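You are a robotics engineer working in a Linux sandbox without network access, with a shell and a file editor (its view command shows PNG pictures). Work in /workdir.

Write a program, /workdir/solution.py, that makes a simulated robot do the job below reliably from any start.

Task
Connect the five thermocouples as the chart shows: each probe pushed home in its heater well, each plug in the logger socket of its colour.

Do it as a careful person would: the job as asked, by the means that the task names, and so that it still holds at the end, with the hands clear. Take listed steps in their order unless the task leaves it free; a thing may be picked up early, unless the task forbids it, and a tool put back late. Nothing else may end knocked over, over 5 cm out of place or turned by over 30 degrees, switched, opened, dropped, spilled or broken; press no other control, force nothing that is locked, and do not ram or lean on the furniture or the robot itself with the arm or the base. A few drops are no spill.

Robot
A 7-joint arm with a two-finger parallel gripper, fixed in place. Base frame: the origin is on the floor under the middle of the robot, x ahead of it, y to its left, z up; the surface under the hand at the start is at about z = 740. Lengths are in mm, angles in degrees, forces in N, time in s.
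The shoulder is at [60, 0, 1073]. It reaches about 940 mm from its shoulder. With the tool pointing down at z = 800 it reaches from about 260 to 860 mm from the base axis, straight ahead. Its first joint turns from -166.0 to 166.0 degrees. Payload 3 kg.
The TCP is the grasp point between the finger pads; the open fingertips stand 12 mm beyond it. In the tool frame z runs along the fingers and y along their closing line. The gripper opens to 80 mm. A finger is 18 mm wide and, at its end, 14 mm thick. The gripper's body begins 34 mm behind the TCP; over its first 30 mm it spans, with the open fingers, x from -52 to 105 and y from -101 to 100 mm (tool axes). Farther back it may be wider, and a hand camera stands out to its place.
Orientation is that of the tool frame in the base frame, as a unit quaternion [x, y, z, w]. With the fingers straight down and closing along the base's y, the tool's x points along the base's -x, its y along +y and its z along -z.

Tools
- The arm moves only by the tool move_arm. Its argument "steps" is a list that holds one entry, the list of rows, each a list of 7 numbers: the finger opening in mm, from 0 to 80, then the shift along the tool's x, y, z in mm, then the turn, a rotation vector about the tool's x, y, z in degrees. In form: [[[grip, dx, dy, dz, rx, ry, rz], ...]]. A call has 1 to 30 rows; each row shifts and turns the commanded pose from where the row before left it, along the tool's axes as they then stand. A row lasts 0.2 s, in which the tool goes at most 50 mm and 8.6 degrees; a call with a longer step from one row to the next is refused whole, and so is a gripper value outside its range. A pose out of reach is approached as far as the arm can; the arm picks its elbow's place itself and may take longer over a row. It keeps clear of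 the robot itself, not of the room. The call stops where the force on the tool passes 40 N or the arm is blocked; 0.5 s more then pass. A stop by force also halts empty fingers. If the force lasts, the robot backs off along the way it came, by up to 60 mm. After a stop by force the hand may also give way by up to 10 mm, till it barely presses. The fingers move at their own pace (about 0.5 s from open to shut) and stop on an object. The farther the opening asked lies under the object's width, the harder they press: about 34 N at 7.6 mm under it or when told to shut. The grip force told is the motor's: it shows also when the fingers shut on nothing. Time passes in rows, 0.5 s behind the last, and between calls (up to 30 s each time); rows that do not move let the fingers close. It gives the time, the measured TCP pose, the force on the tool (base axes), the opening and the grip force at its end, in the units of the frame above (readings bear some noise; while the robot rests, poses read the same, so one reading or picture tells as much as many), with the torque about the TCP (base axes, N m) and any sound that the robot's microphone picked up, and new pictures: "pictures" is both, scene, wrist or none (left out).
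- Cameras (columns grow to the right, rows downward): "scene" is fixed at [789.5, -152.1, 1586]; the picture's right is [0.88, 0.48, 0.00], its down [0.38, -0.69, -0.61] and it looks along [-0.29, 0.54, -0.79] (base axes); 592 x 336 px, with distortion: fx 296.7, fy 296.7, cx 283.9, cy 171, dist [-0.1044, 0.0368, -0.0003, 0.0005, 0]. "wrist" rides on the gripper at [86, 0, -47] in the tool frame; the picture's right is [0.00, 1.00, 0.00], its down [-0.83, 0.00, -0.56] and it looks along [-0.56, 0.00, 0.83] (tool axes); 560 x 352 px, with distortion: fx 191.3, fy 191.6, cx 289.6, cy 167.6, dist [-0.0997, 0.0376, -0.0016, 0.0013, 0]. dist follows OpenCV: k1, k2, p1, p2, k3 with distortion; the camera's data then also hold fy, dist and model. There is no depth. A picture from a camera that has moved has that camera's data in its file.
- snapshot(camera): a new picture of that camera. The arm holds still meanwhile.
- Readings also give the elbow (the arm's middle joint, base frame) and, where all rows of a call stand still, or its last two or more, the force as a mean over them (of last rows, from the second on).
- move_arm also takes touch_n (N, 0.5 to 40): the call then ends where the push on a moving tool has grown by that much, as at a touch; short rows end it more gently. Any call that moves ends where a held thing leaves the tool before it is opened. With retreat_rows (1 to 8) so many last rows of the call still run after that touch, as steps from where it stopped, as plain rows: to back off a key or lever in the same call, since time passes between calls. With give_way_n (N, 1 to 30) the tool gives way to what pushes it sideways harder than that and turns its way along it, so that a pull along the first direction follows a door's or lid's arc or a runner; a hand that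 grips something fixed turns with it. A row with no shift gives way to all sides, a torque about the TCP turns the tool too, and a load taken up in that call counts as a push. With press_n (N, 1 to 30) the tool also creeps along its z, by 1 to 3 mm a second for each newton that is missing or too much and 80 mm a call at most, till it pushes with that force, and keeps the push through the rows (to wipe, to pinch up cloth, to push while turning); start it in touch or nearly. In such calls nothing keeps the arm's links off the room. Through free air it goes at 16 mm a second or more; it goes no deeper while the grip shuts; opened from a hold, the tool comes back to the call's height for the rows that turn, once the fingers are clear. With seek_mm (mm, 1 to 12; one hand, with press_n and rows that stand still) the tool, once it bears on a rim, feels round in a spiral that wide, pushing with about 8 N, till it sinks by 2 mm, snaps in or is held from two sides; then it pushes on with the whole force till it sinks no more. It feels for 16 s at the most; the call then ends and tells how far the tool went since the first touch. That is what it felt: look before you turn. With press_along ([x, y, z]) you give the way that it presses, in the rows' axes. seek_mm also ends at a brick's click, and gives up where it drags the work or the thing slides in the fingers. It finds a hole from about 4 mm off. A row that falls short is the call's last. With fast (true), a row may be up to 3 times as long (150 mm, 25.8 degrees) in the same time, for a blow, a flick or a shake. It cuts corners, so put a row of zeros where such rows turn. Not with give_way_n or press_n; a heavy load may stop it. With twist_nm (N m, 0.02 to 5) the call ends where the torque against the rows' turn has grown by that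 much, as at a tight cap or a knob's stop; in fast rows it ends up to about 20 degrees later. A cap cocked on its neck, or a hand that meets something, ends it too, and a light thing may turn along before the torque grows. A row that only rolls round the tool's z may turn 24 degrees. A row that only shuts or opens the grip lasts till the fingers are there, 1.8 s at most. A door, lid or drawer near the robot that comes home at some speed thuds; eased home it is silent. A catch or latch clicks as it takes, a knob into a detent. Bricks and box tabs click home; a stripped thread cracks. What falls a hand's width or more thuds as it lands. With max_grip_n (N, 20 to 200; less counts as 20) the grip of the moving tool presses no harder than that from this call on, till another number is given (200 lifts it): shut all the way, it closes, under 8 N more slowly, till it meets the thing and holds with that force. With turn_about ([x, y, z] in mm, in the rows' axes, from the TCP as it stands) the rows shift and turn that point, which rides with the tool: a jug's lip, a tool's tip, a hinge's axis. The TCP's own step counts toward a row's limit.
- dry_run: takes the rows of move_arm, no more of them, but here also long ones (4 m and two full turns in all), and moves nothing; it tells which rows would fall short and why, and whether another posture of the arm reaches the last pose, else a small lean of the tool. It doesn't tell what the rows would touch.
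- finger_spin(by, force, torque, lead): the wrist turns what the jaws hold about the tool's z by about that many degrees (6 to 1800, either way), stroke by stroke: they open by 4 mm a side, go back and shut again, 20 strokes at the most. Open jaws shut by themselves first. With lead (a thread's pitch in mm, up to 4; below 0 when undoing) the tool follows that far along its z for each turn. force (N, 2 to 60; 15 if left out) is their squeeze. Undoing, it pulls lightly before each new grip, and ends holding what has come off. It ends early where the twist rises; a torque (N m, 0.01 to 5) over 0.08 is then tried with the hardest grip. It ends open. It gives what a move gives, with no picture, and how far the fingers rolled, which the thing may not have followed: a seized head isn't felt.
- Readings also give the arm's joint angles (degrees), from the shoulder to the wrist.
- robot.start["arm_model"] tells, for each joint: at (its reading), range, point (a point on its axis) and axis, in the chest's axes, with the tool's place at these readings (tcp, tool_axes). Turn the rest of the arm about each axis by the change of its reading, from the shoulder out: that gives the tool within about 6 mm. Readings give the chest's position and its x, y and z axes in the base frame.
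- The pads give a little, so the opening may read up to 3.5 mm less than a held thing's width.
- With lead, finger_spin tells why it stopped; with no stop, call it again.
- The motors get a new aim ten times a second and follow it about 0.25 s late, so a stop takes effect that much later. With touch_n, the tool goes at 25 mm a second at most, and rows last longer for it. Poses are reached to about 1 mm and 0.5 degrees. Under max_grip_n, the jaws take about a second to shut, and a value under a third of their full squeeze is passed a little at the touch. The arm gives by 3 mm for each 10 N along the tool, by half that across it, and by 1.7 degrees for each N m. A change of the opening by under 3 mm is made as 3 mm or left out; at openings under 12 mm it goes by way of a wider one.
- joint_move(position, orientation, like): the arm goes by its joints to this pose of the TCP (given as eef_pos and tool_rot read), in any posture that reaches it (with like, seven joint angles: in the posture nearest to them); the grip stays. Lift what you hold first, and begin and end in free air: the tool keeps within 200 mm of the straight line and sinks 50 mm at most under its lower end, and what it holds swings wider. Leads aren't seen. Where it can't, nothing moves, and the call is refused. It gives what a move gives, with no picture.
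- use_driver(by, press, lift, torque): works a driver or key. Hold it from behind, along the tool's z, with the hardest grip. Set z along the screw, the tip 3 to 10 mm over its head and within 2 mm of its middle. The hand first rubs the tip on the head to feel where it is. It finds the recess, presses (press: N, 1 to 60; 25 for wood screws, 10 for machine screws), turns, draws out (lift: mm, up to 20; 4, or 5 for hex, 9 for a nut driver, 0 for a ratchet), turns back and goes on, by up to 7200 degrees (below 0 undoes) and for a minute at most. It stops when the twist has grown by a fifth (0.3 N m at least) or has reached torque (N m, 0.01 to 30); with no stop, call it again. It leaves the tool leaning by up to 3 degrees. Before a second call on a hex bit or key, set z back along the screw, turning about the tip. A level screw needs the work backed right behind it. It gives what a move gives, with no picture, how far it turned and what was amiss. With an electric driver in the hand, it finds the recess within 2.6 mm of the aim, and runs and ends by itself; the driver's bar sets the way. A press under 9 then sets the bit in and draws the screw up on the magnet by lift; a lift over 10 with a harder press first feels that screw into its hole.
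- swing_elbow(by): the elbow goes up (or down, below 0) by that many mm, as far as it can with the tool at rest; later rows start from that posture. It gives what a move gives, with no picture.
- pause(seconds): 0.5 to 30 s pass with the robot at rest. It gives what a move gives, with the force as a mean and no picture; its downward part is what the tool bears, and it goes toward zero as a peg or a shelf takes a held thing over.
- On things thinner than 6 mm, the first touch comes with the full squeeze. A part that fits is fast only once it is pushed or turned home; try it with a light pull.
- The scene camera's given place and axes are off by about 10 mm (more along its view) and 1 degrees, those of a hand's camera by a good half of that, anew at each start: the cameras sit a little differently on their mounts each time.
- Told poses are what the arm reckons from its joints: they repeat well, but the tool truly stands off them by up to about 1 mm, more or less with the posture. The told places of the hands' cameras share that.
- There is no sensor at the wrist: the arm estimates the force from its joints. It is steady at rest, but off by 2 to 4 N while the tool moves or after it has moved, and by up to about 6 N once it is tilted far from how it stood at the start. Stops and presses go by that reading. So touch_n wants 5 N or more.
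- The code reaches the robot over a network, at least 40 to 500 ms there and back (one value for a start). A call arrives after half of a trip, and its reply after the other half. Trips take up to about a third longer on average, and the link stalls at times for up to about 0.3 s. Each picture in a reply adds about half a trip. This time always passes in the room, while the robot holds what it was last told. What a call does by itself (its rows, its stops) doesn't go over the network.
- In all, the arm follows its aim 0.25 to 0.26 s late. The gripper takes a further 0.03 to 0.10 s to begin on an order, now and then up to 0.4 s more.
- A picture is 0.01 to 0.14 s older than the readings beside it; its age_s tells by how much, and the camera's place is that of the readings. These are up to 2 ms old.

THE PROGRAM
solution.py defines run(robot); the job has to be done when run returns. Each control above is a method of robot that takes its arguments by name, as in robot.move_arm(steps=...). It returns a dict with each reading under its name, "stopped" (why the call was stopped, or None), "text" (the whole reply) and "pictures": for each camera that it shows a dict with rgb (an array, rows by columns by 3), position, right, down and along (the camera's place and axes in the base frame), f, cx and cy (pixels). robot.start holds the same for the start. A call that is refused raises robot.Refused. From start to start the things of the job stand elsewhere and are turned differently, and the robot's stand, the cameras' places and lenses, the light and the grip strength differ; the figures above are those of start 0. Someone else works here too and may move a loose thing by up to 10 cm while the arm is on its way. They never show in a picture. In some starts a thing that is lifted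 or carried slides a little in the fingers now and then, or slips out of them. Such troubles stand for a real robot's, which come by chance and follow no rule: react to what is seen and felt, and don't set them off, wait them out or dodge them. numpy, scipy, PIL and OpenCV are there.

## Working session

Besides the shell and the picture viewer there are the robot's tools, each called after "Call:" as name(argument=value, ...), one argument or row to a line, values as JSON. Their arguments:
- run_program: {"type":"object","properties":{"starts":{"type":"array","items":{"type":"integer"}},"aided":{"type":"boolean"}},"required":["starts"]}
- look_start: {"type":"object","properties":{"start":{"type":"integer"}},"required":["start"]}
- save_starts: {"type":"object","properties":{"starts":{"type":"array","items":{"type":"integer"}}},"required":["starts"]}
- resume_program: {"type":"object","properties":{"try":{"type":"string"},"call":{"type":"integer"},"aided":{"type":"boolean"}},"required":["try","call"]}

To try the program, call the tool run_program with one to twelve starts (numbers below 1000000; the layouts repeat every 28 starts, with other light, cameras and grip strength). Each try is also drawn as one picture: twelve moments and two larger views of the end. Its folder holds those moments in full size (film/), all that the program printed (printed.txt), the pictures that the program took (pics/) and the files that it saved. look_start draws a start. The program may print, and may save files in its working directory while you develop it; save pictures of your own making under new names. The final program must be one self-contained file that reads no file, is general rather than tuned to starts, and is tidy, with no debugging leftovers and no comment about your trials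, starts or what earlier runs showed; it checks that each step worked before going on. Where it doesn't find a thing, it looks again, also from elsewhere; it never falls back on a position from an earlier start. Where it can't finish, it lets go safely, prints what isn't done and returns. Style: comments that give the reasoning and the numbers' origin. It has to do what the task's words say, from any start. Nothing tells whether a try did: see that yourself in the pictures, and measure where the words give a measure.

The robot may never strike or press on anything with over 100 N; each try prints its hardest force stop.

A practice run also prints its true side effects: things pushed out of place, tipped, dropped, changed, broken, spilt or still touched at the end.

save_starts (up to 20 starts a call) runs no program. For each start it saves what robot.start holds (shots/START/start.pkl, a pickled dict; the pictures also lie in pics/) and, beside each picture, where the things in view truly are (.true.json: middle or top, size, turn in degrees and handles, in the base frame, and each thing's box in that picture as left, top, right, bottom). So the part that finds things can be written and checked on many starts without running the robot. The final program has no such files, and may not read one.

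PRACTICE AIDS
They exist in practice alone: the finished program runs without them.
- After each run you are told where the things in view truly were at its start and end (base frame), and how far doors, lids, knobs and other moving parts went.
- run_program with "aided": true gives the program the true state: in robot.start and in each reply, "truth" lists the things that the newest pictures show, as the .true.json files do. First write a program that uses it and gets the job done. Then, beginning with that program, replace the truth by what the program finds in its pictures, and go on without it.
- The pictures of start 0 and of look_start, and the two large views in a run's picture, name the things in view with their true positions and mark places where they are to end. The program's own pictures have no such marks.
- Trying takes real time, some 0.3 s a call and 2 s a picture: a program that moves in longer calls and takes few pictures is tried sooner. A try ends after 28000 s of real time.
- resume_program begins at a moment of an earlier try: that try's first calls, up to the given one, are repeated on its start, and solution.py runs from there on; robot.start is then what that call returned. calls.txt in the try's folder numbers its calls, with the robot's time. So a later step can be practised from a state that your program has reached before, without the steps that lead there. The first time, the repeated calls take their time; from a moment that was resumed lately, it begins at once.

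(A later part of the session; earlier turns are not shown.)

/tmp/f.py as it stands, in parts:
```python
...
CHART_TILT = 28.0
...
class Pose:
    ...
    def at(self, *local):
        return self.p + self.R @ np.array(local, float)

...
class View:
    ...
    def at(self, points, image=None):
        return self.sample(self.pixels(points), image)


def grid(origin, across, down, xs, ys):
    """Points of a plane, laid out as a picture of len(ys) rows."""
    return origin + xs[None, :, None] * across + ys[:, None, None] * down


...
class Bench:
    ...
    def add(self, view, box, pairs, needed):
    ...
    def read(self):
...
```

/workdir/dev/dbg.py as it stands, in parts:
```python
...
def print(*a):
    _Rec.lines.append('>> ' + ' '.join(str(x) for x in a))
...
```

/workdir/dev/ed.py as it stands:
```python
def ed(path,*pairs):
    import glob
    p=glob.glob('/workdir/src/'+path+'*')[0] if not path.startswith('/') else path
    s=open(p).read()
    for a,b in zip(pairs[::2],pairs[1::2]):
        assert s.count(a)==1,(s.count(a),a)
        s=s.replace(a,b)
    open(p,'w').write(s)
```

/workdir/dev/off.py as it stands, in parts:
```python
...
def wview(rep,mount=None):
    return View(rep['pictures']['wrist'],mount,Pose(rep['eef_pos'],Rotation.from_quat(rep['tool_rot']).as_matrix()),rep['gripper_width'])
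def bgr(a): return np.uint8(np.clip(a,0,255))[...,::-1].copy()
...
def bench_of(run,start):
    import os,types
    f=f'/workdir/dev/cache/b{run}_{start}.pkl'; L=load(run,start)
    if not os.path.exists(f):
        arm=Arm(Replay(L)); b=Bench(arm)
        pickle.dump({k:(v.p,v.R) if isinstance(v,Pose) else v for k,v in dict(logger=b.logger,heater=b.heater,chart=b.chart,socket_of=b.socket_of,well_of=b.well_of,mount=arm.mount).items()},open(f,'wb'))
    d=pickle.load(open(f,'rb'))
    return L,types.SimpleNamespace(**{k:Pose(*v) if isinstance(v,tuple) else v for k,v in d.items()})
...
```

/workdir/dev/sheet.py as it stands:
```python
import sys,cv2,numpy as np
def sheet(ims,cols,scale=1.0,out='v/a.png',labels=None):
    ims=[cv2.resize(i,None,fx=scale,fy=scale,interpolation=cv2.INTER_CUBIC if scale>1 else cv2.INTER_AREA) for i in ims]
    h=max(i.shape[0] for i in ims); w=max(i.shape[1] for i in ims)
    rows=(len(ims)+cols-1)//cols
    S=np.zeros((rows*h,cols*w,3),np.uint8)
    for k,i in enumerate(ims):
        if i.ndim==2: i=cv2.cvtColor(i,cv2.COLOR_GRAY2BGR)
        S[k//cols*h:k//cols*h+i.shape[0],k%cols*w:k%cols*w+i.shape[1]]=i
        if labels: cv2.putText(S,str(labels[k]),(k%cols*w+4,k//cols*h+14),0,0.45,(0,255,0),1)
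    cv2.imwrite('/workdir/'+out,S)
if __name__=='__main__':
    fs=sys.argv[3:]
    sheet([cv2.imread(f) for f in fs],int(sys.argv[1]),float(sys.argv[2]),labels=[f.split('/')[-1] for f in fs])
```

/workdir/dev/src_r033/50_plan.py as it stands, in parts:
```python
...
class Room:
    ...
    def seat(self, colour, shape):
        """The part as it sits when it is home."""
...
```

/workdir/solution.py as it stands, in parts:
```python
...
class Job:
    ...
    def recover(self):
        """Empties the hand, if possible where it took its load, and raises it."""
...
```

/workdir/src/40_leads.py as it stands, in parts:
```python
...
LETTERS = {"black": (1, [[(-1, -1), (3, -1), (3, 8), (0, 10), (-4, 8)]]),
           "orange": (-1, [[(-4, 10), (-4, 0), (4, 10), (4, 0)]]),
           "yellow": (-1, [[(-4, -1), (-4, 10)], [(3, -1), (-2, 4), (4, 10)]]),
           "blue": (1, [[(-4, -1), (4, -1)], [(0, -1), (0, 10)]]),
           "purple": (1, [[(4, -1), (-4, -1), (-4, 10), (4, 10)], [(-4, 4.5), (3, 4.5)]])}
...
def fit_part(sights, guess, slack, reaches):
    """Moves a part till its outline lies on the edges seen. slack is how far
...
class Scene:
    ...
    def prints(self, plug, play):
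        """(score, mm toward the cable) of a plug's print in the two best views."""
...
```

```bash
cd /workdir/dev && python3 - <<'EOF'
from ed import ed
ed('40', '''        The strokes of LETTERS lie a millimetre behind the real print."""
        score, out = self.prints(seat, 8)
        return float(out + 1) if score > 0.45 else None
''', '''        Its print tells it best, and where cables hide that, its outline does.
        Both read a millimetre short on a plug that is home."""
        score, out = self.prints(seat, 8)
        if score > 0.55:
            return float(out + 1)
        seen = fit_part(self.sights, seat, (6, 0.3, 0.3, 0.01, 0.01, 0.3), (4, 2, 1.5))
        return float((seat.pose.p - seen.pose.p) @ seat.pose.x + 1) if seen.match > 0.25 else None
''')
EOF
grep -n "def plug_out" -A10 ../src/40_leads.py; cat final.py; cat ../src/10_camera.py ../src/30_bench.py
```

```text
303:    def plug_out(self, seat):
304-        """How far a plug stands out of its socket, or None if it is not there.
305-        Its print tells it best, and where cables hide that, its outline does.
306-        Both read a millimetre short on a plug that is home."""
307-        score, out = self.prints(seat, 8)
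308-        if score > 0.55:
309-            return float(out + 1)
310-        seen = fit_part(self.sights, seat, (6, 0.3, 0.3, 0.01, 0.01, 0.3), (4, 2, 1.5))
311-        return float((seat.pose.p - seen.pose.p) @ seat.pose.x + 1) if seen.match > 0.25 else None
312-
313-    def tail_evidence(self, part):
import glob,re,sys,ast
s=''.join(open(f).read() for f in sorted(glob.glob('/workdir/src/*.py')))
s=re.sub(r'^ *debug\(.*\)\n','',s,flags=re.M)
s=s.replace(', pictures=SPARE','').replace('pictures=PICTURES','pictures="wrist"')
assert not re.search(r'debug|truly\(|PICTURES|SPARE|"truth"',s)
ast.parse(s)
for i,l in enumerate(s.split('\n'),1):
    if len(l)>120: print(i,len(l),l.strip()[:140])
open(sys.argv[1],'w').write(s)
# ---------------------------------------------------------------- pictures

class View:
    """A picture with its camera. mount corrects the told camera pose."""

    def __init__(self, picture, mount=None, tool=None, opening=80.0):
        self.rgb = np.asarray(picture["rgb"], np.float32)
        axes = np.array([picture[k] for k in ("right", "down", "along")], float).T
        left, _, right = np.linalg.svd(axes)
        self.told = Pose(picture["position"], left @ right)
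        self.pose = self.told if mount is None else self.told @ mount
        self.focal = np.array([picture["f"], picture.get("fy", picture["f"])], float)
        self.centre = np.array([picture["cx"], picture["cy"]], float)
        self.dist = np.array(picture.get("dist", np.zeros(5)), float)
        self.tool, self.opening = tool, opening

    def normalised(self, points):
        """Pinhole coordinates; points behind the camera land far outside."""
        c = self.pose.to_local(points)
        n = np.clip(c[..., :2] / np.maximum(c[..., 2:], 1e-3), -4, 4)
        return np.where(c[..., 2:] > 1e-3, n, 4.0)

    def distorted(self, n):
        k1, k2, p1, p2, k3 = self.dist
        x, y = n[..., 0], n[..., 1]
        r2 = x * x + y * y
        radial = 1 + r2 * (k1 + r2 * (k2 + r2 * k3))
        bent = np.stack([x * radial + 2 * p1 * x * y + p2 * (r2 + 2 * x * x),
                         y * radial + 2 * p2 * x * y + p1 * (r2 + 2 * y * y)], -1)
        return bent * self.focal + self.centre

    def pixels(self, points):
        return self.distorted(self.normalised(points))

    def sample(self, pixels, image=None):
        """Picture values at pixel positions of any shape; 0 off the picture."""
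        image = self.rgb if image is None else image
        flat = np.clip(pixels, -9, 9999).reshape(-1, 2).astype(np.float32)
        count = len(flat)
        # remap takes maps of under 32767 columns, hence the folding.
        folded = np.resize(flat, (count // 512 + 1, 512, 2))
        values = cv2.remap(image, folded, None, cv2.INTER_LINEAR)
        tail = image.shape[2:]
        return values.reshape((-1,) + tail)[:count].reshape(pixels.shape[:-1] + tail)

    def at(self, points, image=None):
        return self.sample(self.pixels(points), image)


def grid(origin, across, down, xs, ys):
    """Points of a plane, laid out as a picture of len(ys) rows."""
    return origin + xs[None, :, None] * across + ys[:, None, None] * down


def hue_and_chroma(rgb):
    """Hue, and the spread of the channels. Mixing with grey keeps the hue."""
    flat = np.ascontiguousarray(rgb, np.float32).reshape(-1, 1, 3)
    hue = cv2.cvtColor(flat, cv2.COLOR_RGB2HSV)[..., 0].reshape(rgb.shape[:-1])
    return hue, rgb.max(-1) - rgb.min(-1)


def name_colours(patches):
    """Names five white-balanced patches, each colour used once."""
    hue, chroma = hue_and_chroma(np.asarray(patches))
    strength = np.clip(chroma / 0.2, 0, 1)
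    cost = np.stack([strength] + [1 - strength + np.abs(wrap(hue - h)) / 60
                                  for h in HUES.values()], 1)
    rows, columns = linear_sum_assignment(cost ** 2)
    if cost[rows, columns].max() > 0.8:
        raise Trouble("the five colours cannot be told apart")
    return [COLOURS[c] for c in columns]


def lettering(strokes, size, scale, thickness):
    """A template of white strokes, given from its middle, blurred as by the camera."""
    image = np.zeros(size, np.float32)
    middle = np.array(size[::-1]) // 2
    cv2.polylines(image, [np.int32(np.multiply(s, scale) + middle) for s in strokes], False, 1, thickness)
    return cv2.GaussianBlur(image, (0, 0), 1.5)


def best_match(image, template):
    """Normalised correlation: best score and where the template's middle lies."""
    scores = cv2.matchTemplate(np.float32(image), np.float32(template), cv2.TM_CCOEFF_NORMED)
    _, score, _, (column, row) = cv2.minMaxLoc(np.nan_to_num(scores))
    return score, (row + template.shape[0] // 2, column + template.shape[1] // 2)


def find_hole(view, guess, across, down, radius, reach):
    """Middle of a dark round hole near guess on a plane, or None."""
    step = 0.25
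    xs = span(-reach - radius - 2, reach + radius + 2, step)
    x, y = np.meshgrid(xs, xs)
    bright = view.at(grid(guess, across, down, xs, xs)).max(-1)
    blob = (cv2.GaussianBlur(bright, (0, 0), 0.6 * radius / step)
            - cv2.GaussianBlur(bright, (0, 0), radius / step))
    blob[np.hypot(x, y) > reach] = 0
    cx, cy = x.flat[blob.argmin()], y.flat[blob.argmin()]
    for _ in range(4):
        r = np.hypot(x - cx, y - cy)
        ground = np.median(bright[(r > radius + 1) & (r < radius + 2)])
        core = bright[r < 1.2].mean()
        if core >= 0.8 * ground:
            return None
        weight = np.clip(0.75 * ground + 0.25 * core - bright, 0, None) * (r < radius + 1.5)
        cx, cy = (weight * x).sum() / weight.sum(), (weight * y).sum() / weight.sum()
    return guess + cx * across + cy * down


# ---------------------------------------------------------------- the bench
# The logger's frame lies on the table under its middle socket, the heater's
# under its middle well; x points away from the sockets' side, y to the left.

SOCKET_HOLES = np.array([[[0.0, (2 - i) * SOCKET_PITCH + side * PIN_GAP / 2, SOCKET_HEIGHT]
                          for side in (1, -1)] for i in range(5)])
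WELLS = np.array([[0.0, (2 - i) * WELL_PITCH, WELL_HEIGHT] for i in range(5)])


def spot_logger(view, around, reach, azimuths, step):
    """Rough logger pose from its lid: dark, with a pale green display at the
    right end. Returns (score, pose), the score being 1 at best."""
    xs = span(-reach, reach, step)
    ground = grid(np.array([around[0], around[1], TABLE_Z + LOGGER_SIZE[2]]),
                  level(0), level(90), xs, xs)
    rgb = view.at(ground)
    shown = rgb.min(-1) > 0
    rgb = np.log(np.where(shown[..., None], rgb, np.median(view.rgb, (0, 1))) + 8)
    grey, green = rgb.mean(-1), rgb[..., 1] - rgb[..., [0, 2]].mean(-1)
    outward = (ground - SHOULDER)[..., :2]
    distance = np.linalg.norm(outward, axis=-1)
    ks = step * np.arange(-(150 // step), 150 // step + 1)

    def mean(image, part):
        return cv2.filter2D(image, -1, np.float32(part / part.sum()))

    best = (-1.0, None)
    for azimuth in azimuths:
        x, y, _ = np.moveaxis(upright(np.zeros(3), azimuth).to_local(
            grid(np.zeros(3), level(0), level(90), ks, ks)), -1, 0)
        display = (abs(x - 4) < 12) & (abs(y + 80) < 27)
        lid = (abs(x) < 35) & (abs(y) < 126) & ~((abs(x - 4) < 18) & (abs(y + 80) < 33))
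        front = (x < -40) & (x > -50) & (abs(y) < 126)
        sides = [lid & side for side in (y > -47, y < -113, (y < -47) & (x > 22), (y < -47) & (x < -14))]
        shade = mean(grey, lid)
        # The divisors are the contrasts of a clear view, in log brightness.
        cues = [(mean(grey, display) - np.max([mean(grey, side) for side in sides], 0)) / 0.6,
                (mean(green, display) - np.max([mean(green, side) for side in sides], 0)) / 0.1,
                (mean(grey, front) - shade) / 0.35]
        uneven = np.sqrt(np.clip(mean(grey * grey, lid) - shade ** 2, 0, None))
        usable = (distance > 300) & (distance < 850) & (outward @ level(azimuth)[:2] > 0.3 * distance)
        score = np.prod(np.tanh(1.5 * np.clip(cues, 0, None)), 0) * np.exp(-2 * uneven) * usable
        row, column = np.unravel_index(score.argmax(), score.shape)
        if score[row, column] > best[0]:
            face = ground[row, column] - level(azimuth) * LOGGER_SIZE[0] / 2
            best = (float(score[row, column]), upright(face - UP * LOGGER_SIZE[2], azimuth))
    return best


def see_sockets(view, logger):
    """Pairs of (hole in the logger's frame, its pixel)."""
    xs, ys = span(-140, 140, 0.5), span(-30, 30, 0.5)
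    face = grid(logger.at(0, 0, SOCKET_HEIGHT), -logger.y, -UP, xs, ys)
    darkest = view.at(face).min(-1)      # all five colours are dark in this
    x, y = np.meshgrid(span(-120, 120, 0.5), span(-14, 14, 0.5))
    patches = ~((abs((x + SOCKET_PITCH / 2) % SOCKET_PITCH - SOCKET_PITCH / 2) < 17.5)
                & (abs(y) < 10) & (abs(x) < 112))
    score, (row, column) = best_match(darkest, patches)
    if score < 0.4:
        return []
    found = []
    for holes in SOCKET_HOLES:
        near = grid(face[row, column] + logger.y * holes[:, 1].mean(), -logger.y, -UP,
                    span(-31, 31, 0.5), span(-18, 18, 0.5))
        score, place = best_match(view.at(near).min(-1), patches[:, abs(x[0]) <= 22])
        middles = [find_hole(view, near[place] + logger.y * side * PIN_GAP / 2,
                             -logger.y, -UP, 2.8, 2.5) for side in (1, -1)]
        if score > 0.5 and all(m is not None for m in middles) and np.linalg.norm(
                middles[0] - middles[1] - logger.y * PIN_GAP) < 1.5:
            found += [(hole, view.pixels(m)) for hole, m in zip(holes, middles)]
    return found


def see_wells(view, heater, reach):
    """Pairs of (well in the heater's frame, its pixel). A well is dark inside
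    a wholly bright ring, which tells it from the numerals beside it."""
    xs, ys = span(-100 - reach, 100 + reach, 1.0), span(-reach - 25, reach + 25, 1.0)
    top = grid(heater.at(0, 0, WELL_HEIGHT), -heater.y, -heater.x, xs, ys)
    grey = view.at(top).mean(-1)
    r = np.hypot(*np.meshgrid(np.arange(-12, 13), np.arange(-12, 13)))
    ring = cv2.erode(grey, np.uint8((r > 7.5) & (r < 11)))
    spots = np.clip(1 - grey / (ring + 1), 0, 0.4) * (grey > 0)
    spots = cv2.dilate(spots, np.ones((3, 7), np.uint8))
    best = (0.0, None)
    rows, columns = np.meshgrid(np.flatnonzero(abs(ys) <= reach), np.flatnonzero(abs(xs) <= reach))
    for slant in np.radians(span(-12, 12, 1.0)):
        r = rows[..., None] + np.int32(np.round(-WELLS[:, 1] * np.sin(slant)))
        c = columns[..., None] + np.int32(np.round(-WELLS[:, 1] * np.cos(slant)))
        total = spots[r, c].sum(-1)
        k = np.unravel_index(total.argmax(), total.shape)
        if total[k] > best[0]:
            best = (total[k], top[r[k], c[k]])
    if best[0] < 0.6:
        return []
    middles = [find_hole(view, p, heater.y, heater.x, 3.2, 5.0) for p in best[1]]
    return [(well, view.pixels(m)) for well, m in zip(WELLS, middles) if m is not None]


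def adjust(sightings, logger, heater):
    """Fits the hand camera's mount and both boxes' poses to the holes seen.
    sightings holds (view, 0 for the logger or 1 for the heater, pairs)."""
    def unpack(v):
        boxes = [upright(box.p * [1, 1, 0] + [w[0], w[1], TABLE_Z + v[12]], azimuth_of(box.x) + w[2])
                 for box, w in ((logger, v[6:9]), (heater, v[9:12]))]
        return Pose(v[:3], turn(v[3:6])), boxes

    def misfit(v):
        mount, boxes = unpack(v)
        errors = []
        for view, box, pairs in sightings:
            view.pose = view.told @ mount
            points, pixels = (np.array(a) for a in zip(*pairs))
            errors.append((view.pixels(boxes[box].to_world(points)) - pixels).ravel())
        return np.concatenate(errors)

    # Priors: the mount is off by about 6 mm and 0.6 degrees, the table by
    # little, the boxes by anything; 0.4 px is what a hole's place is good for.
    prior = 0.4 / np.array([6, 6, 6, 0.6, 0.6, 0.6, 99, 99, 30, 99, 99, 30, 0.5])
    fit = least_squares(lambda v: np.r_[misfit(v), v * prior], np.zeros(13),
                        loss="soft_l1", f_scale=0.4)
    mount, boxes = unpack(fit.x)
    return mount, *boxes, float(np.median(np.abs(misfit(fit.x))))


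def numeral(number):
    """The numerals 1 to 5 as strokes, 29 mm high, at 1 px to the mm."""
    strokes = {
        1: [[(-7, -8), (0, -13), (1, -13), (1, 12)], [(-8, 12), (9, 12)]],
        2: [[(-8, -8), (-5, -12), (0, -13), (5, -12), (8, -7), (5, -1), (-5, 7), (-8, 12), (9, 12)]],
        3: [[(-8, -9), (-4, -13), (3, -13), (7, -9), (6, -3), (-1, -1), (6, 1), (8, 6),
             (5, 11), (0, 13), (-5, 11), (-8, 8)]],
        4: [[(5, 13), (5, -13), (3, -13), (-9, 6), (10, 6)]],
        5: [[(8, -12), (-6, -12), (-7, 0), (0, -3), (6, -1), (8, 5), (6, 10), (0, 13),
             (-5, 11), (-8, 8)]]}
    return 1 - lettering(strokes[number], (37, 31), 1, 3)


def read_chart(view, heater):
    """Returns the chart's pose (the middle of its foot) and {colour: well}."""
    slope = np.array([np.sin(np.radians(CHART_TILT)), 0, np.cos(np.radians(CHART_TILT))])

    def board(across, up):
        return grid(np.zeros(3), level(-90), slope, np.array(across, float),
                    np.array(up, float)).reshape(-1, 3)

    # The ten colour patches (85 and 51 mm wide, 25 high) against the paper.
    edges = np.array([CHART_LEAD - 42, CHART_LEAD + 42, CHART_SOCKET - 25, CHART_SOCKET + 25])
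    inward = np.array([1, -1, 1, -1])
    ink = board(edges + 6 * inward, np.r_[CHART_ROWS - 7, CHART_ROWS + 7])
    paper = np.r_[board(edges - 8 * inward, np.r_[CHART_ROWS - 7, CHART_ROWS + 7]),
                  board(edges + 6 * inward, np.r_[CHART_ROWS - 18, CHART_ROWS + 18])]
    darkest = np.log(view.rgb.min(-1) + 30)
    chroma = view.rgb.max(-1) - view.rgb.min(-1)

    def score(places, azimuth):
        R = turn(UP * azimuth)
        on, off = (view.pixels(places[:, None] + points @ R.T) for points in (ink, paper))
        dark, light = view.sample(on, darkest), view.sample(off, darkest)
        colour = view.sample(on, chroma).mean(1) - view.sample(off, chroma).mean(1)
        return (light.mean(1) - dark.mean(1) - light.std(1) + colour / 100) * (dark.min(1) > 0)

    place, azimuth = heater.at(190, 0, 0), azimuth_of(heater.x)
    for depth, width, swing, step in ((160, 260, 30, 8.0), (12, 12, 4, 1.5)):
        places = grid(place, heater.x, heater.y, span(-depth, depth, step),
                      span(-width, width, step)).reshape(-1, 3)
        azimuths = azimuth + span(-swing, swing, step / 3)
        scores = np.array([score(places, a) for a in azimuths])
        i, j = np.unravel_index(scores.argmax(), scores.shape)
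        place, azimuth = places[j], azimuths[i]
    chart = upright(place, azimuth)

    white = np.median(view.at(chart.to_world(paper)), 0)
    colours = name_colours([np.median(view.at(chart.to_world(
        board(edges + 5 * inward, [row - 7, row, row + 7]))), 0) / white for row in CHART_ROWS])
    likeness = np.zeros((5, 5))
    for i, row in enumerate(CHART_ROWS):
        cell = grid(chart.to_world(board([CHART_DIGIT], [row])[0]), -chart.y,
                    -chart.R @ slope, span(-21, 21, 1.0), span(-23, 23, 1.0))
        likeness[i] = [best_match(view.at(cell).mean(-1), numeral(n))[0] for n in range(1, 6)]
    rows, wells = linear_sum_assignment(-likeness)
    if likeness[rows, wells].min() < 0.6 or (likeness.argmax(1) != wells).sum() > 1:
        raise Trouble("the chart cannot be read from here")
    return chart, dict(zip(colours, wells.tolist()))


class Bench:
    """Finds the logger, heater and chart, and calibrates the hand camera."""

    def __init__(self, arm):
        self.arm = arm
        for guess in self.guesses():
            try:
                self.measure(guess)
                return
            except Trouble as trouble:
                print("looking again:", trouble)
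        raise Trouble("the logger, the heater or the chart was not found")

    def guesses(self):
        """Rough logger poses: from the first pictures, then from a sweep."""
        def spot(view):
            return spot_logger(view, SHOULDER, 1000, span(-174, 180, 6), 5.0)

        for camera in ("wrist", "scene"):
            score, pose = spot(View(self.arm.robot.start["pictures"][camera]))
            if score > 0.15:
                yield pose
        ahead = azimuth_of(self.arm.pose.p - SHOULDER)
        for azimuth in ahead + np.array([0, 40, 80, 20, -40, -80]):
            high = Pose(SHOULDER + level(azimuth) * 430, tool_axes(azimuth))
            score, pose = spot(self.arm.look((high, azimuth)))
            if score > 0.15:
                yield pose

    def look_from(self, frame, eye, swing=0.0, lean=0.0):
        heading = azimuth_of(frame.x) + swing
        stop = (camera_pose(frame.at(*eye), heading, lean), heading)
        if not self.arm.can_follow(stop):
            raise Trouble("a viewpoint is out of reach")
        return self.arm.look(stop)

    def measure(self, logger):
        # From 330 mm up the hand clears everything, however poor the guess.
        high = self.look_from(logger, (-130, 0, 330))
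        score, logger = spot_logger(high, logger.p, 330, azimuth_of(logger.x) + span(-20, 20, 4), 3.0)
        score, logger = spot_logger(high, logger.p, 210, azimuth_of(logger.x) + span(-3, 3, 1), 1.5)
        if score < 0.25:
            raise Trouble("no logger where it was expected")
        self.logger, self.heater = logger, logger.shifted(logger.x * WELLS_BEHIND_FACE)
        self.sightings = []
        # Turning the hand between views parts the mount's error from the boxes' places.
        front = self.look_from(self.logger, (-140, 0, 180))
        self.add(front, 0, see_sockets(front, self.logger), 6)
        for eye, swing in (((-115, -75, 180), 35), ((-115, 75, 180), -35)):
            view = self.look_from(self.logger, eye, swing)
            self.add(view, 0, see_sockets(view, self.logger), 4)
        above = self.look_from(self.logger, (35, 0, 235))
        self.add(above, 1, see_wells(above, self.heater, 40), 5)
        high.pose = high.told @ self.arm.mount
        self.add(high, 0, see_sockets(high, self.logger), 0)
        self.add(high, 1, see_wells(high, self.heater, 4), 0)

        beside = [[0, side * 13.5, SOCKET_HEIGHT + z] for side in (1, -1) for z in (-5, 0, 5)]
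        white = np.median(front.at(self.logger.to_world(
            [[0, k * SOCKET_PITCH, z] for k in (-1.5, -0.5, 0.5, 1.5) for z in (12, 18)])), 0)
        names = name_colours([np.median(front.at(self.logger.to_world(beside) + self.logger.y * y), 0)
                              / white for y in SOCKET_HOLES[..., 1].mean(1)])
        self.socket_of = {name: i for i, name in enumerate(names)}
        self.read()

    def add(self, view, box, pairs, needed):
        if len(pairs) < needed:
            raise Trouble("too few socket holes or wells in view")
        if pairs:
            self.sightings.append((view, box, pairs))
            mount, logger, heater, misfit = adjust(self.sightings, self.logger, self.heater)
            if misfit > 0.8:
                raise Trouble("the views of the logger and heater disagree")
            self.arm.mount, self.logger, self.heater, self.misfit = mount, logger, heater, misfit

    def read(self):
        for eye, lean in (((-40, 0, 260), 32), ((-70, 70, 280), 30), ((-70, -70, 280), 30)):
            try:
                self.chart, self.well_of = read_chart(self.look_from(self.heater, eye, 0, lean), self.heater)
                return
            except Trouble as trouble:
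                print("looking again:", trouble)
        raise Trouble("the chart was not read")
```

```bash
cd /workdir/dev && python3 final.py /tmp/f.py && python3 - <<'EOF'
import ast,re,collections
s=open('/tmp/f.py').read(); t=ast.parse(s)
loads=collections.Counter(); stores=set()
for n in ast.walk(t):
    if isinstance(n,ast.Name): (loads.update([n.id]) if isinstance(n.ctx,ast.Load) else stores.add(n.id))
    if isinstance(n,ast.Attribute): (loads.update([n.attr]) if isinstance(n.ctx,ast.Load) else stores.add(n.attr))
    if isinstance(n,(ast.FunctionDef,ast.ClassDef)): stores.add(n.name)
print('unused',[n for n in stores if not loads[n]])
for f in ast.walk(t):
    if isinstance(f,ast.FunctionDef):
        l={n.id for n in ast.walk(f) if isinstance(n,ast.Name) and isinstance(n.ctx,ast.Load)}
        st={n.id for n in ast.walk(f) if isinstance(n,ast.Name) and isinstance(n.ctx,ast.Store)}|{a.arg for a in f.args.args}
        if st-l-{'_','self'}: print(f.name,st-l-{'_','self'})
EOF
grep -niE "trial|start [0-9]|earlier|run [0-9]|tried|seen in" /tmp/f.py; rm -f ../v/a.png; python3 - <<'EOF'
from off import *
L,b=bench_of(33,12)
idx=[i for i in range(14) if (L[i][2].get('pictures') or {}).get('wrist')]
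print(idx)
v=wview(L[12][2],b.mount)
slope=b.chart.R@np.array([np.sin(np.radians(CHART_TILT)),0,np.cos(np.radians(CHART_TILT))])
cv2.imwrite('/workdir/v/a.png',bgr(v.at(grid(b.chart.p,-b.chart.y,-slope,np.linspace(-230,230,920),np.linspace(-320,10,660)))))
EOF
```

```text
unused ['__init__', '_', '__matmul__', 'run']
1449:        earlier = [part for (colour, _), part in self.loose.items() if colour not in self.unplugged()]
1450:        if held.shape is PLUG and (held.key in self.snagged or side in [self.side(part.pose.p) for part in earlier]):
1566:    def untried(self, grasps):
1676:        grasps = list(itertools.islice(filter(self.can_reach, self.untried(grasps)), 4))
1916:            for grasp in self.untried(self.room.grasps(working_grasps, part, scene if steps < 2 else None)):
[0, 2, 4, 6, 8, 10, 12, 13]
```

View /workdir/v/a.png

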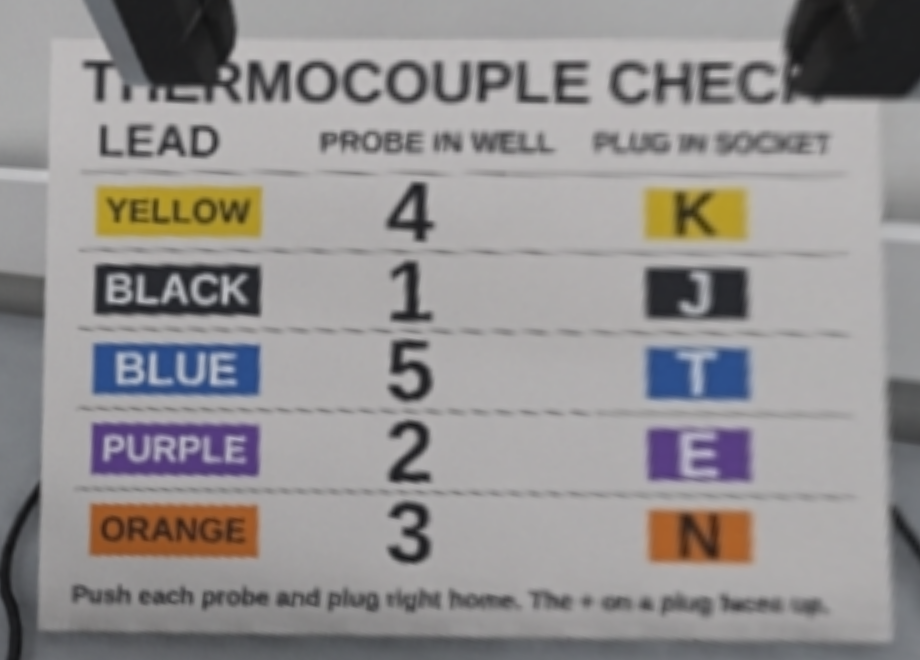

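```bash
cd /workdir/dev && python3 - <<'EOF'
from ed import ed
ed('60', '''    except Trouble as trouble:
        print("Giving up:", trouble)
        job.recover()
''', '''    except Exception as fault:      # whatever it is, the hand must not be left holding a lead
        print("Giving up:", repr(fault))
        job.recover()
''')
ed('30', "self.arm.mount, self.logger, self.heater, self.misfit = mount, logger, heater, misfit", "self.arm.mount, self.logger, self.heater = mount, logger, heater")
EOF
grep -n "\.misfit" ../src/*.py; python3 final.py /workdir/solution.py && tail -18 /workdir/solution.py && python3 -m py_compile /workdir/solution.py && rm -rf /workdir/__pycache__; grep -n "bench.grey\|\.grey" /workdir/solution.py; cp /workdir/solution.py final_a.py
```

```text
                self.attempt(seat.key, self.settle, seat)
            if not self.undone():
                break
        self.views([self.bench.logger.at(-150, 0, 330)])


def run(robot):
    try:
        job = Job(Arm(robot))
    except Trouble as trouble:
        return print("Nothing is connected:", trouble)
    try:
        job.work()
    except Exception as fault:      # whatever it is, the hand must not be left holding a lead
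        print("Giving up:", repr(fault))
        job.recover()
    undone = [f"{colour} {shape.name}" for colour, shape in job.undone()]
    print("Not home: " + ", ".join(undone) if undone else "All five thermocouples are connected.")
827:            bench.grey = np.median(view.rgb[table], 0)
828:        rgb = view.rgb / bench.grey
```

```bash
cd /workdir/dev && python3 - <<'EOF'
from ed import ed
ed('30', '''        self.sightings = []
''', '''        self.grey = np.median(high.rgb, (0, 1))      # of the bench top; each Sight measures it afresh
        self.sightings = []
''')
EOF
python3 final.py /workdir/solution.py && python3 -m py_compile /workdir/solution.py && rm -rf /workdir/__pycache__; grep -n "\.grey" /workdir/solution.py; cp /workdir/solution.py final_a.py; df -h /workdir | tail -1
```

```text
600:        self.grey = np.median(high.rgb, (0, 1))      # of the bench top; each Sight measures it afresh
828:            bench.grey = np.median(view.rgb[table], 0)
829:        rgb = view.rgb / bench.grey
/dev/vda        252G   17G   65G  21% /
```

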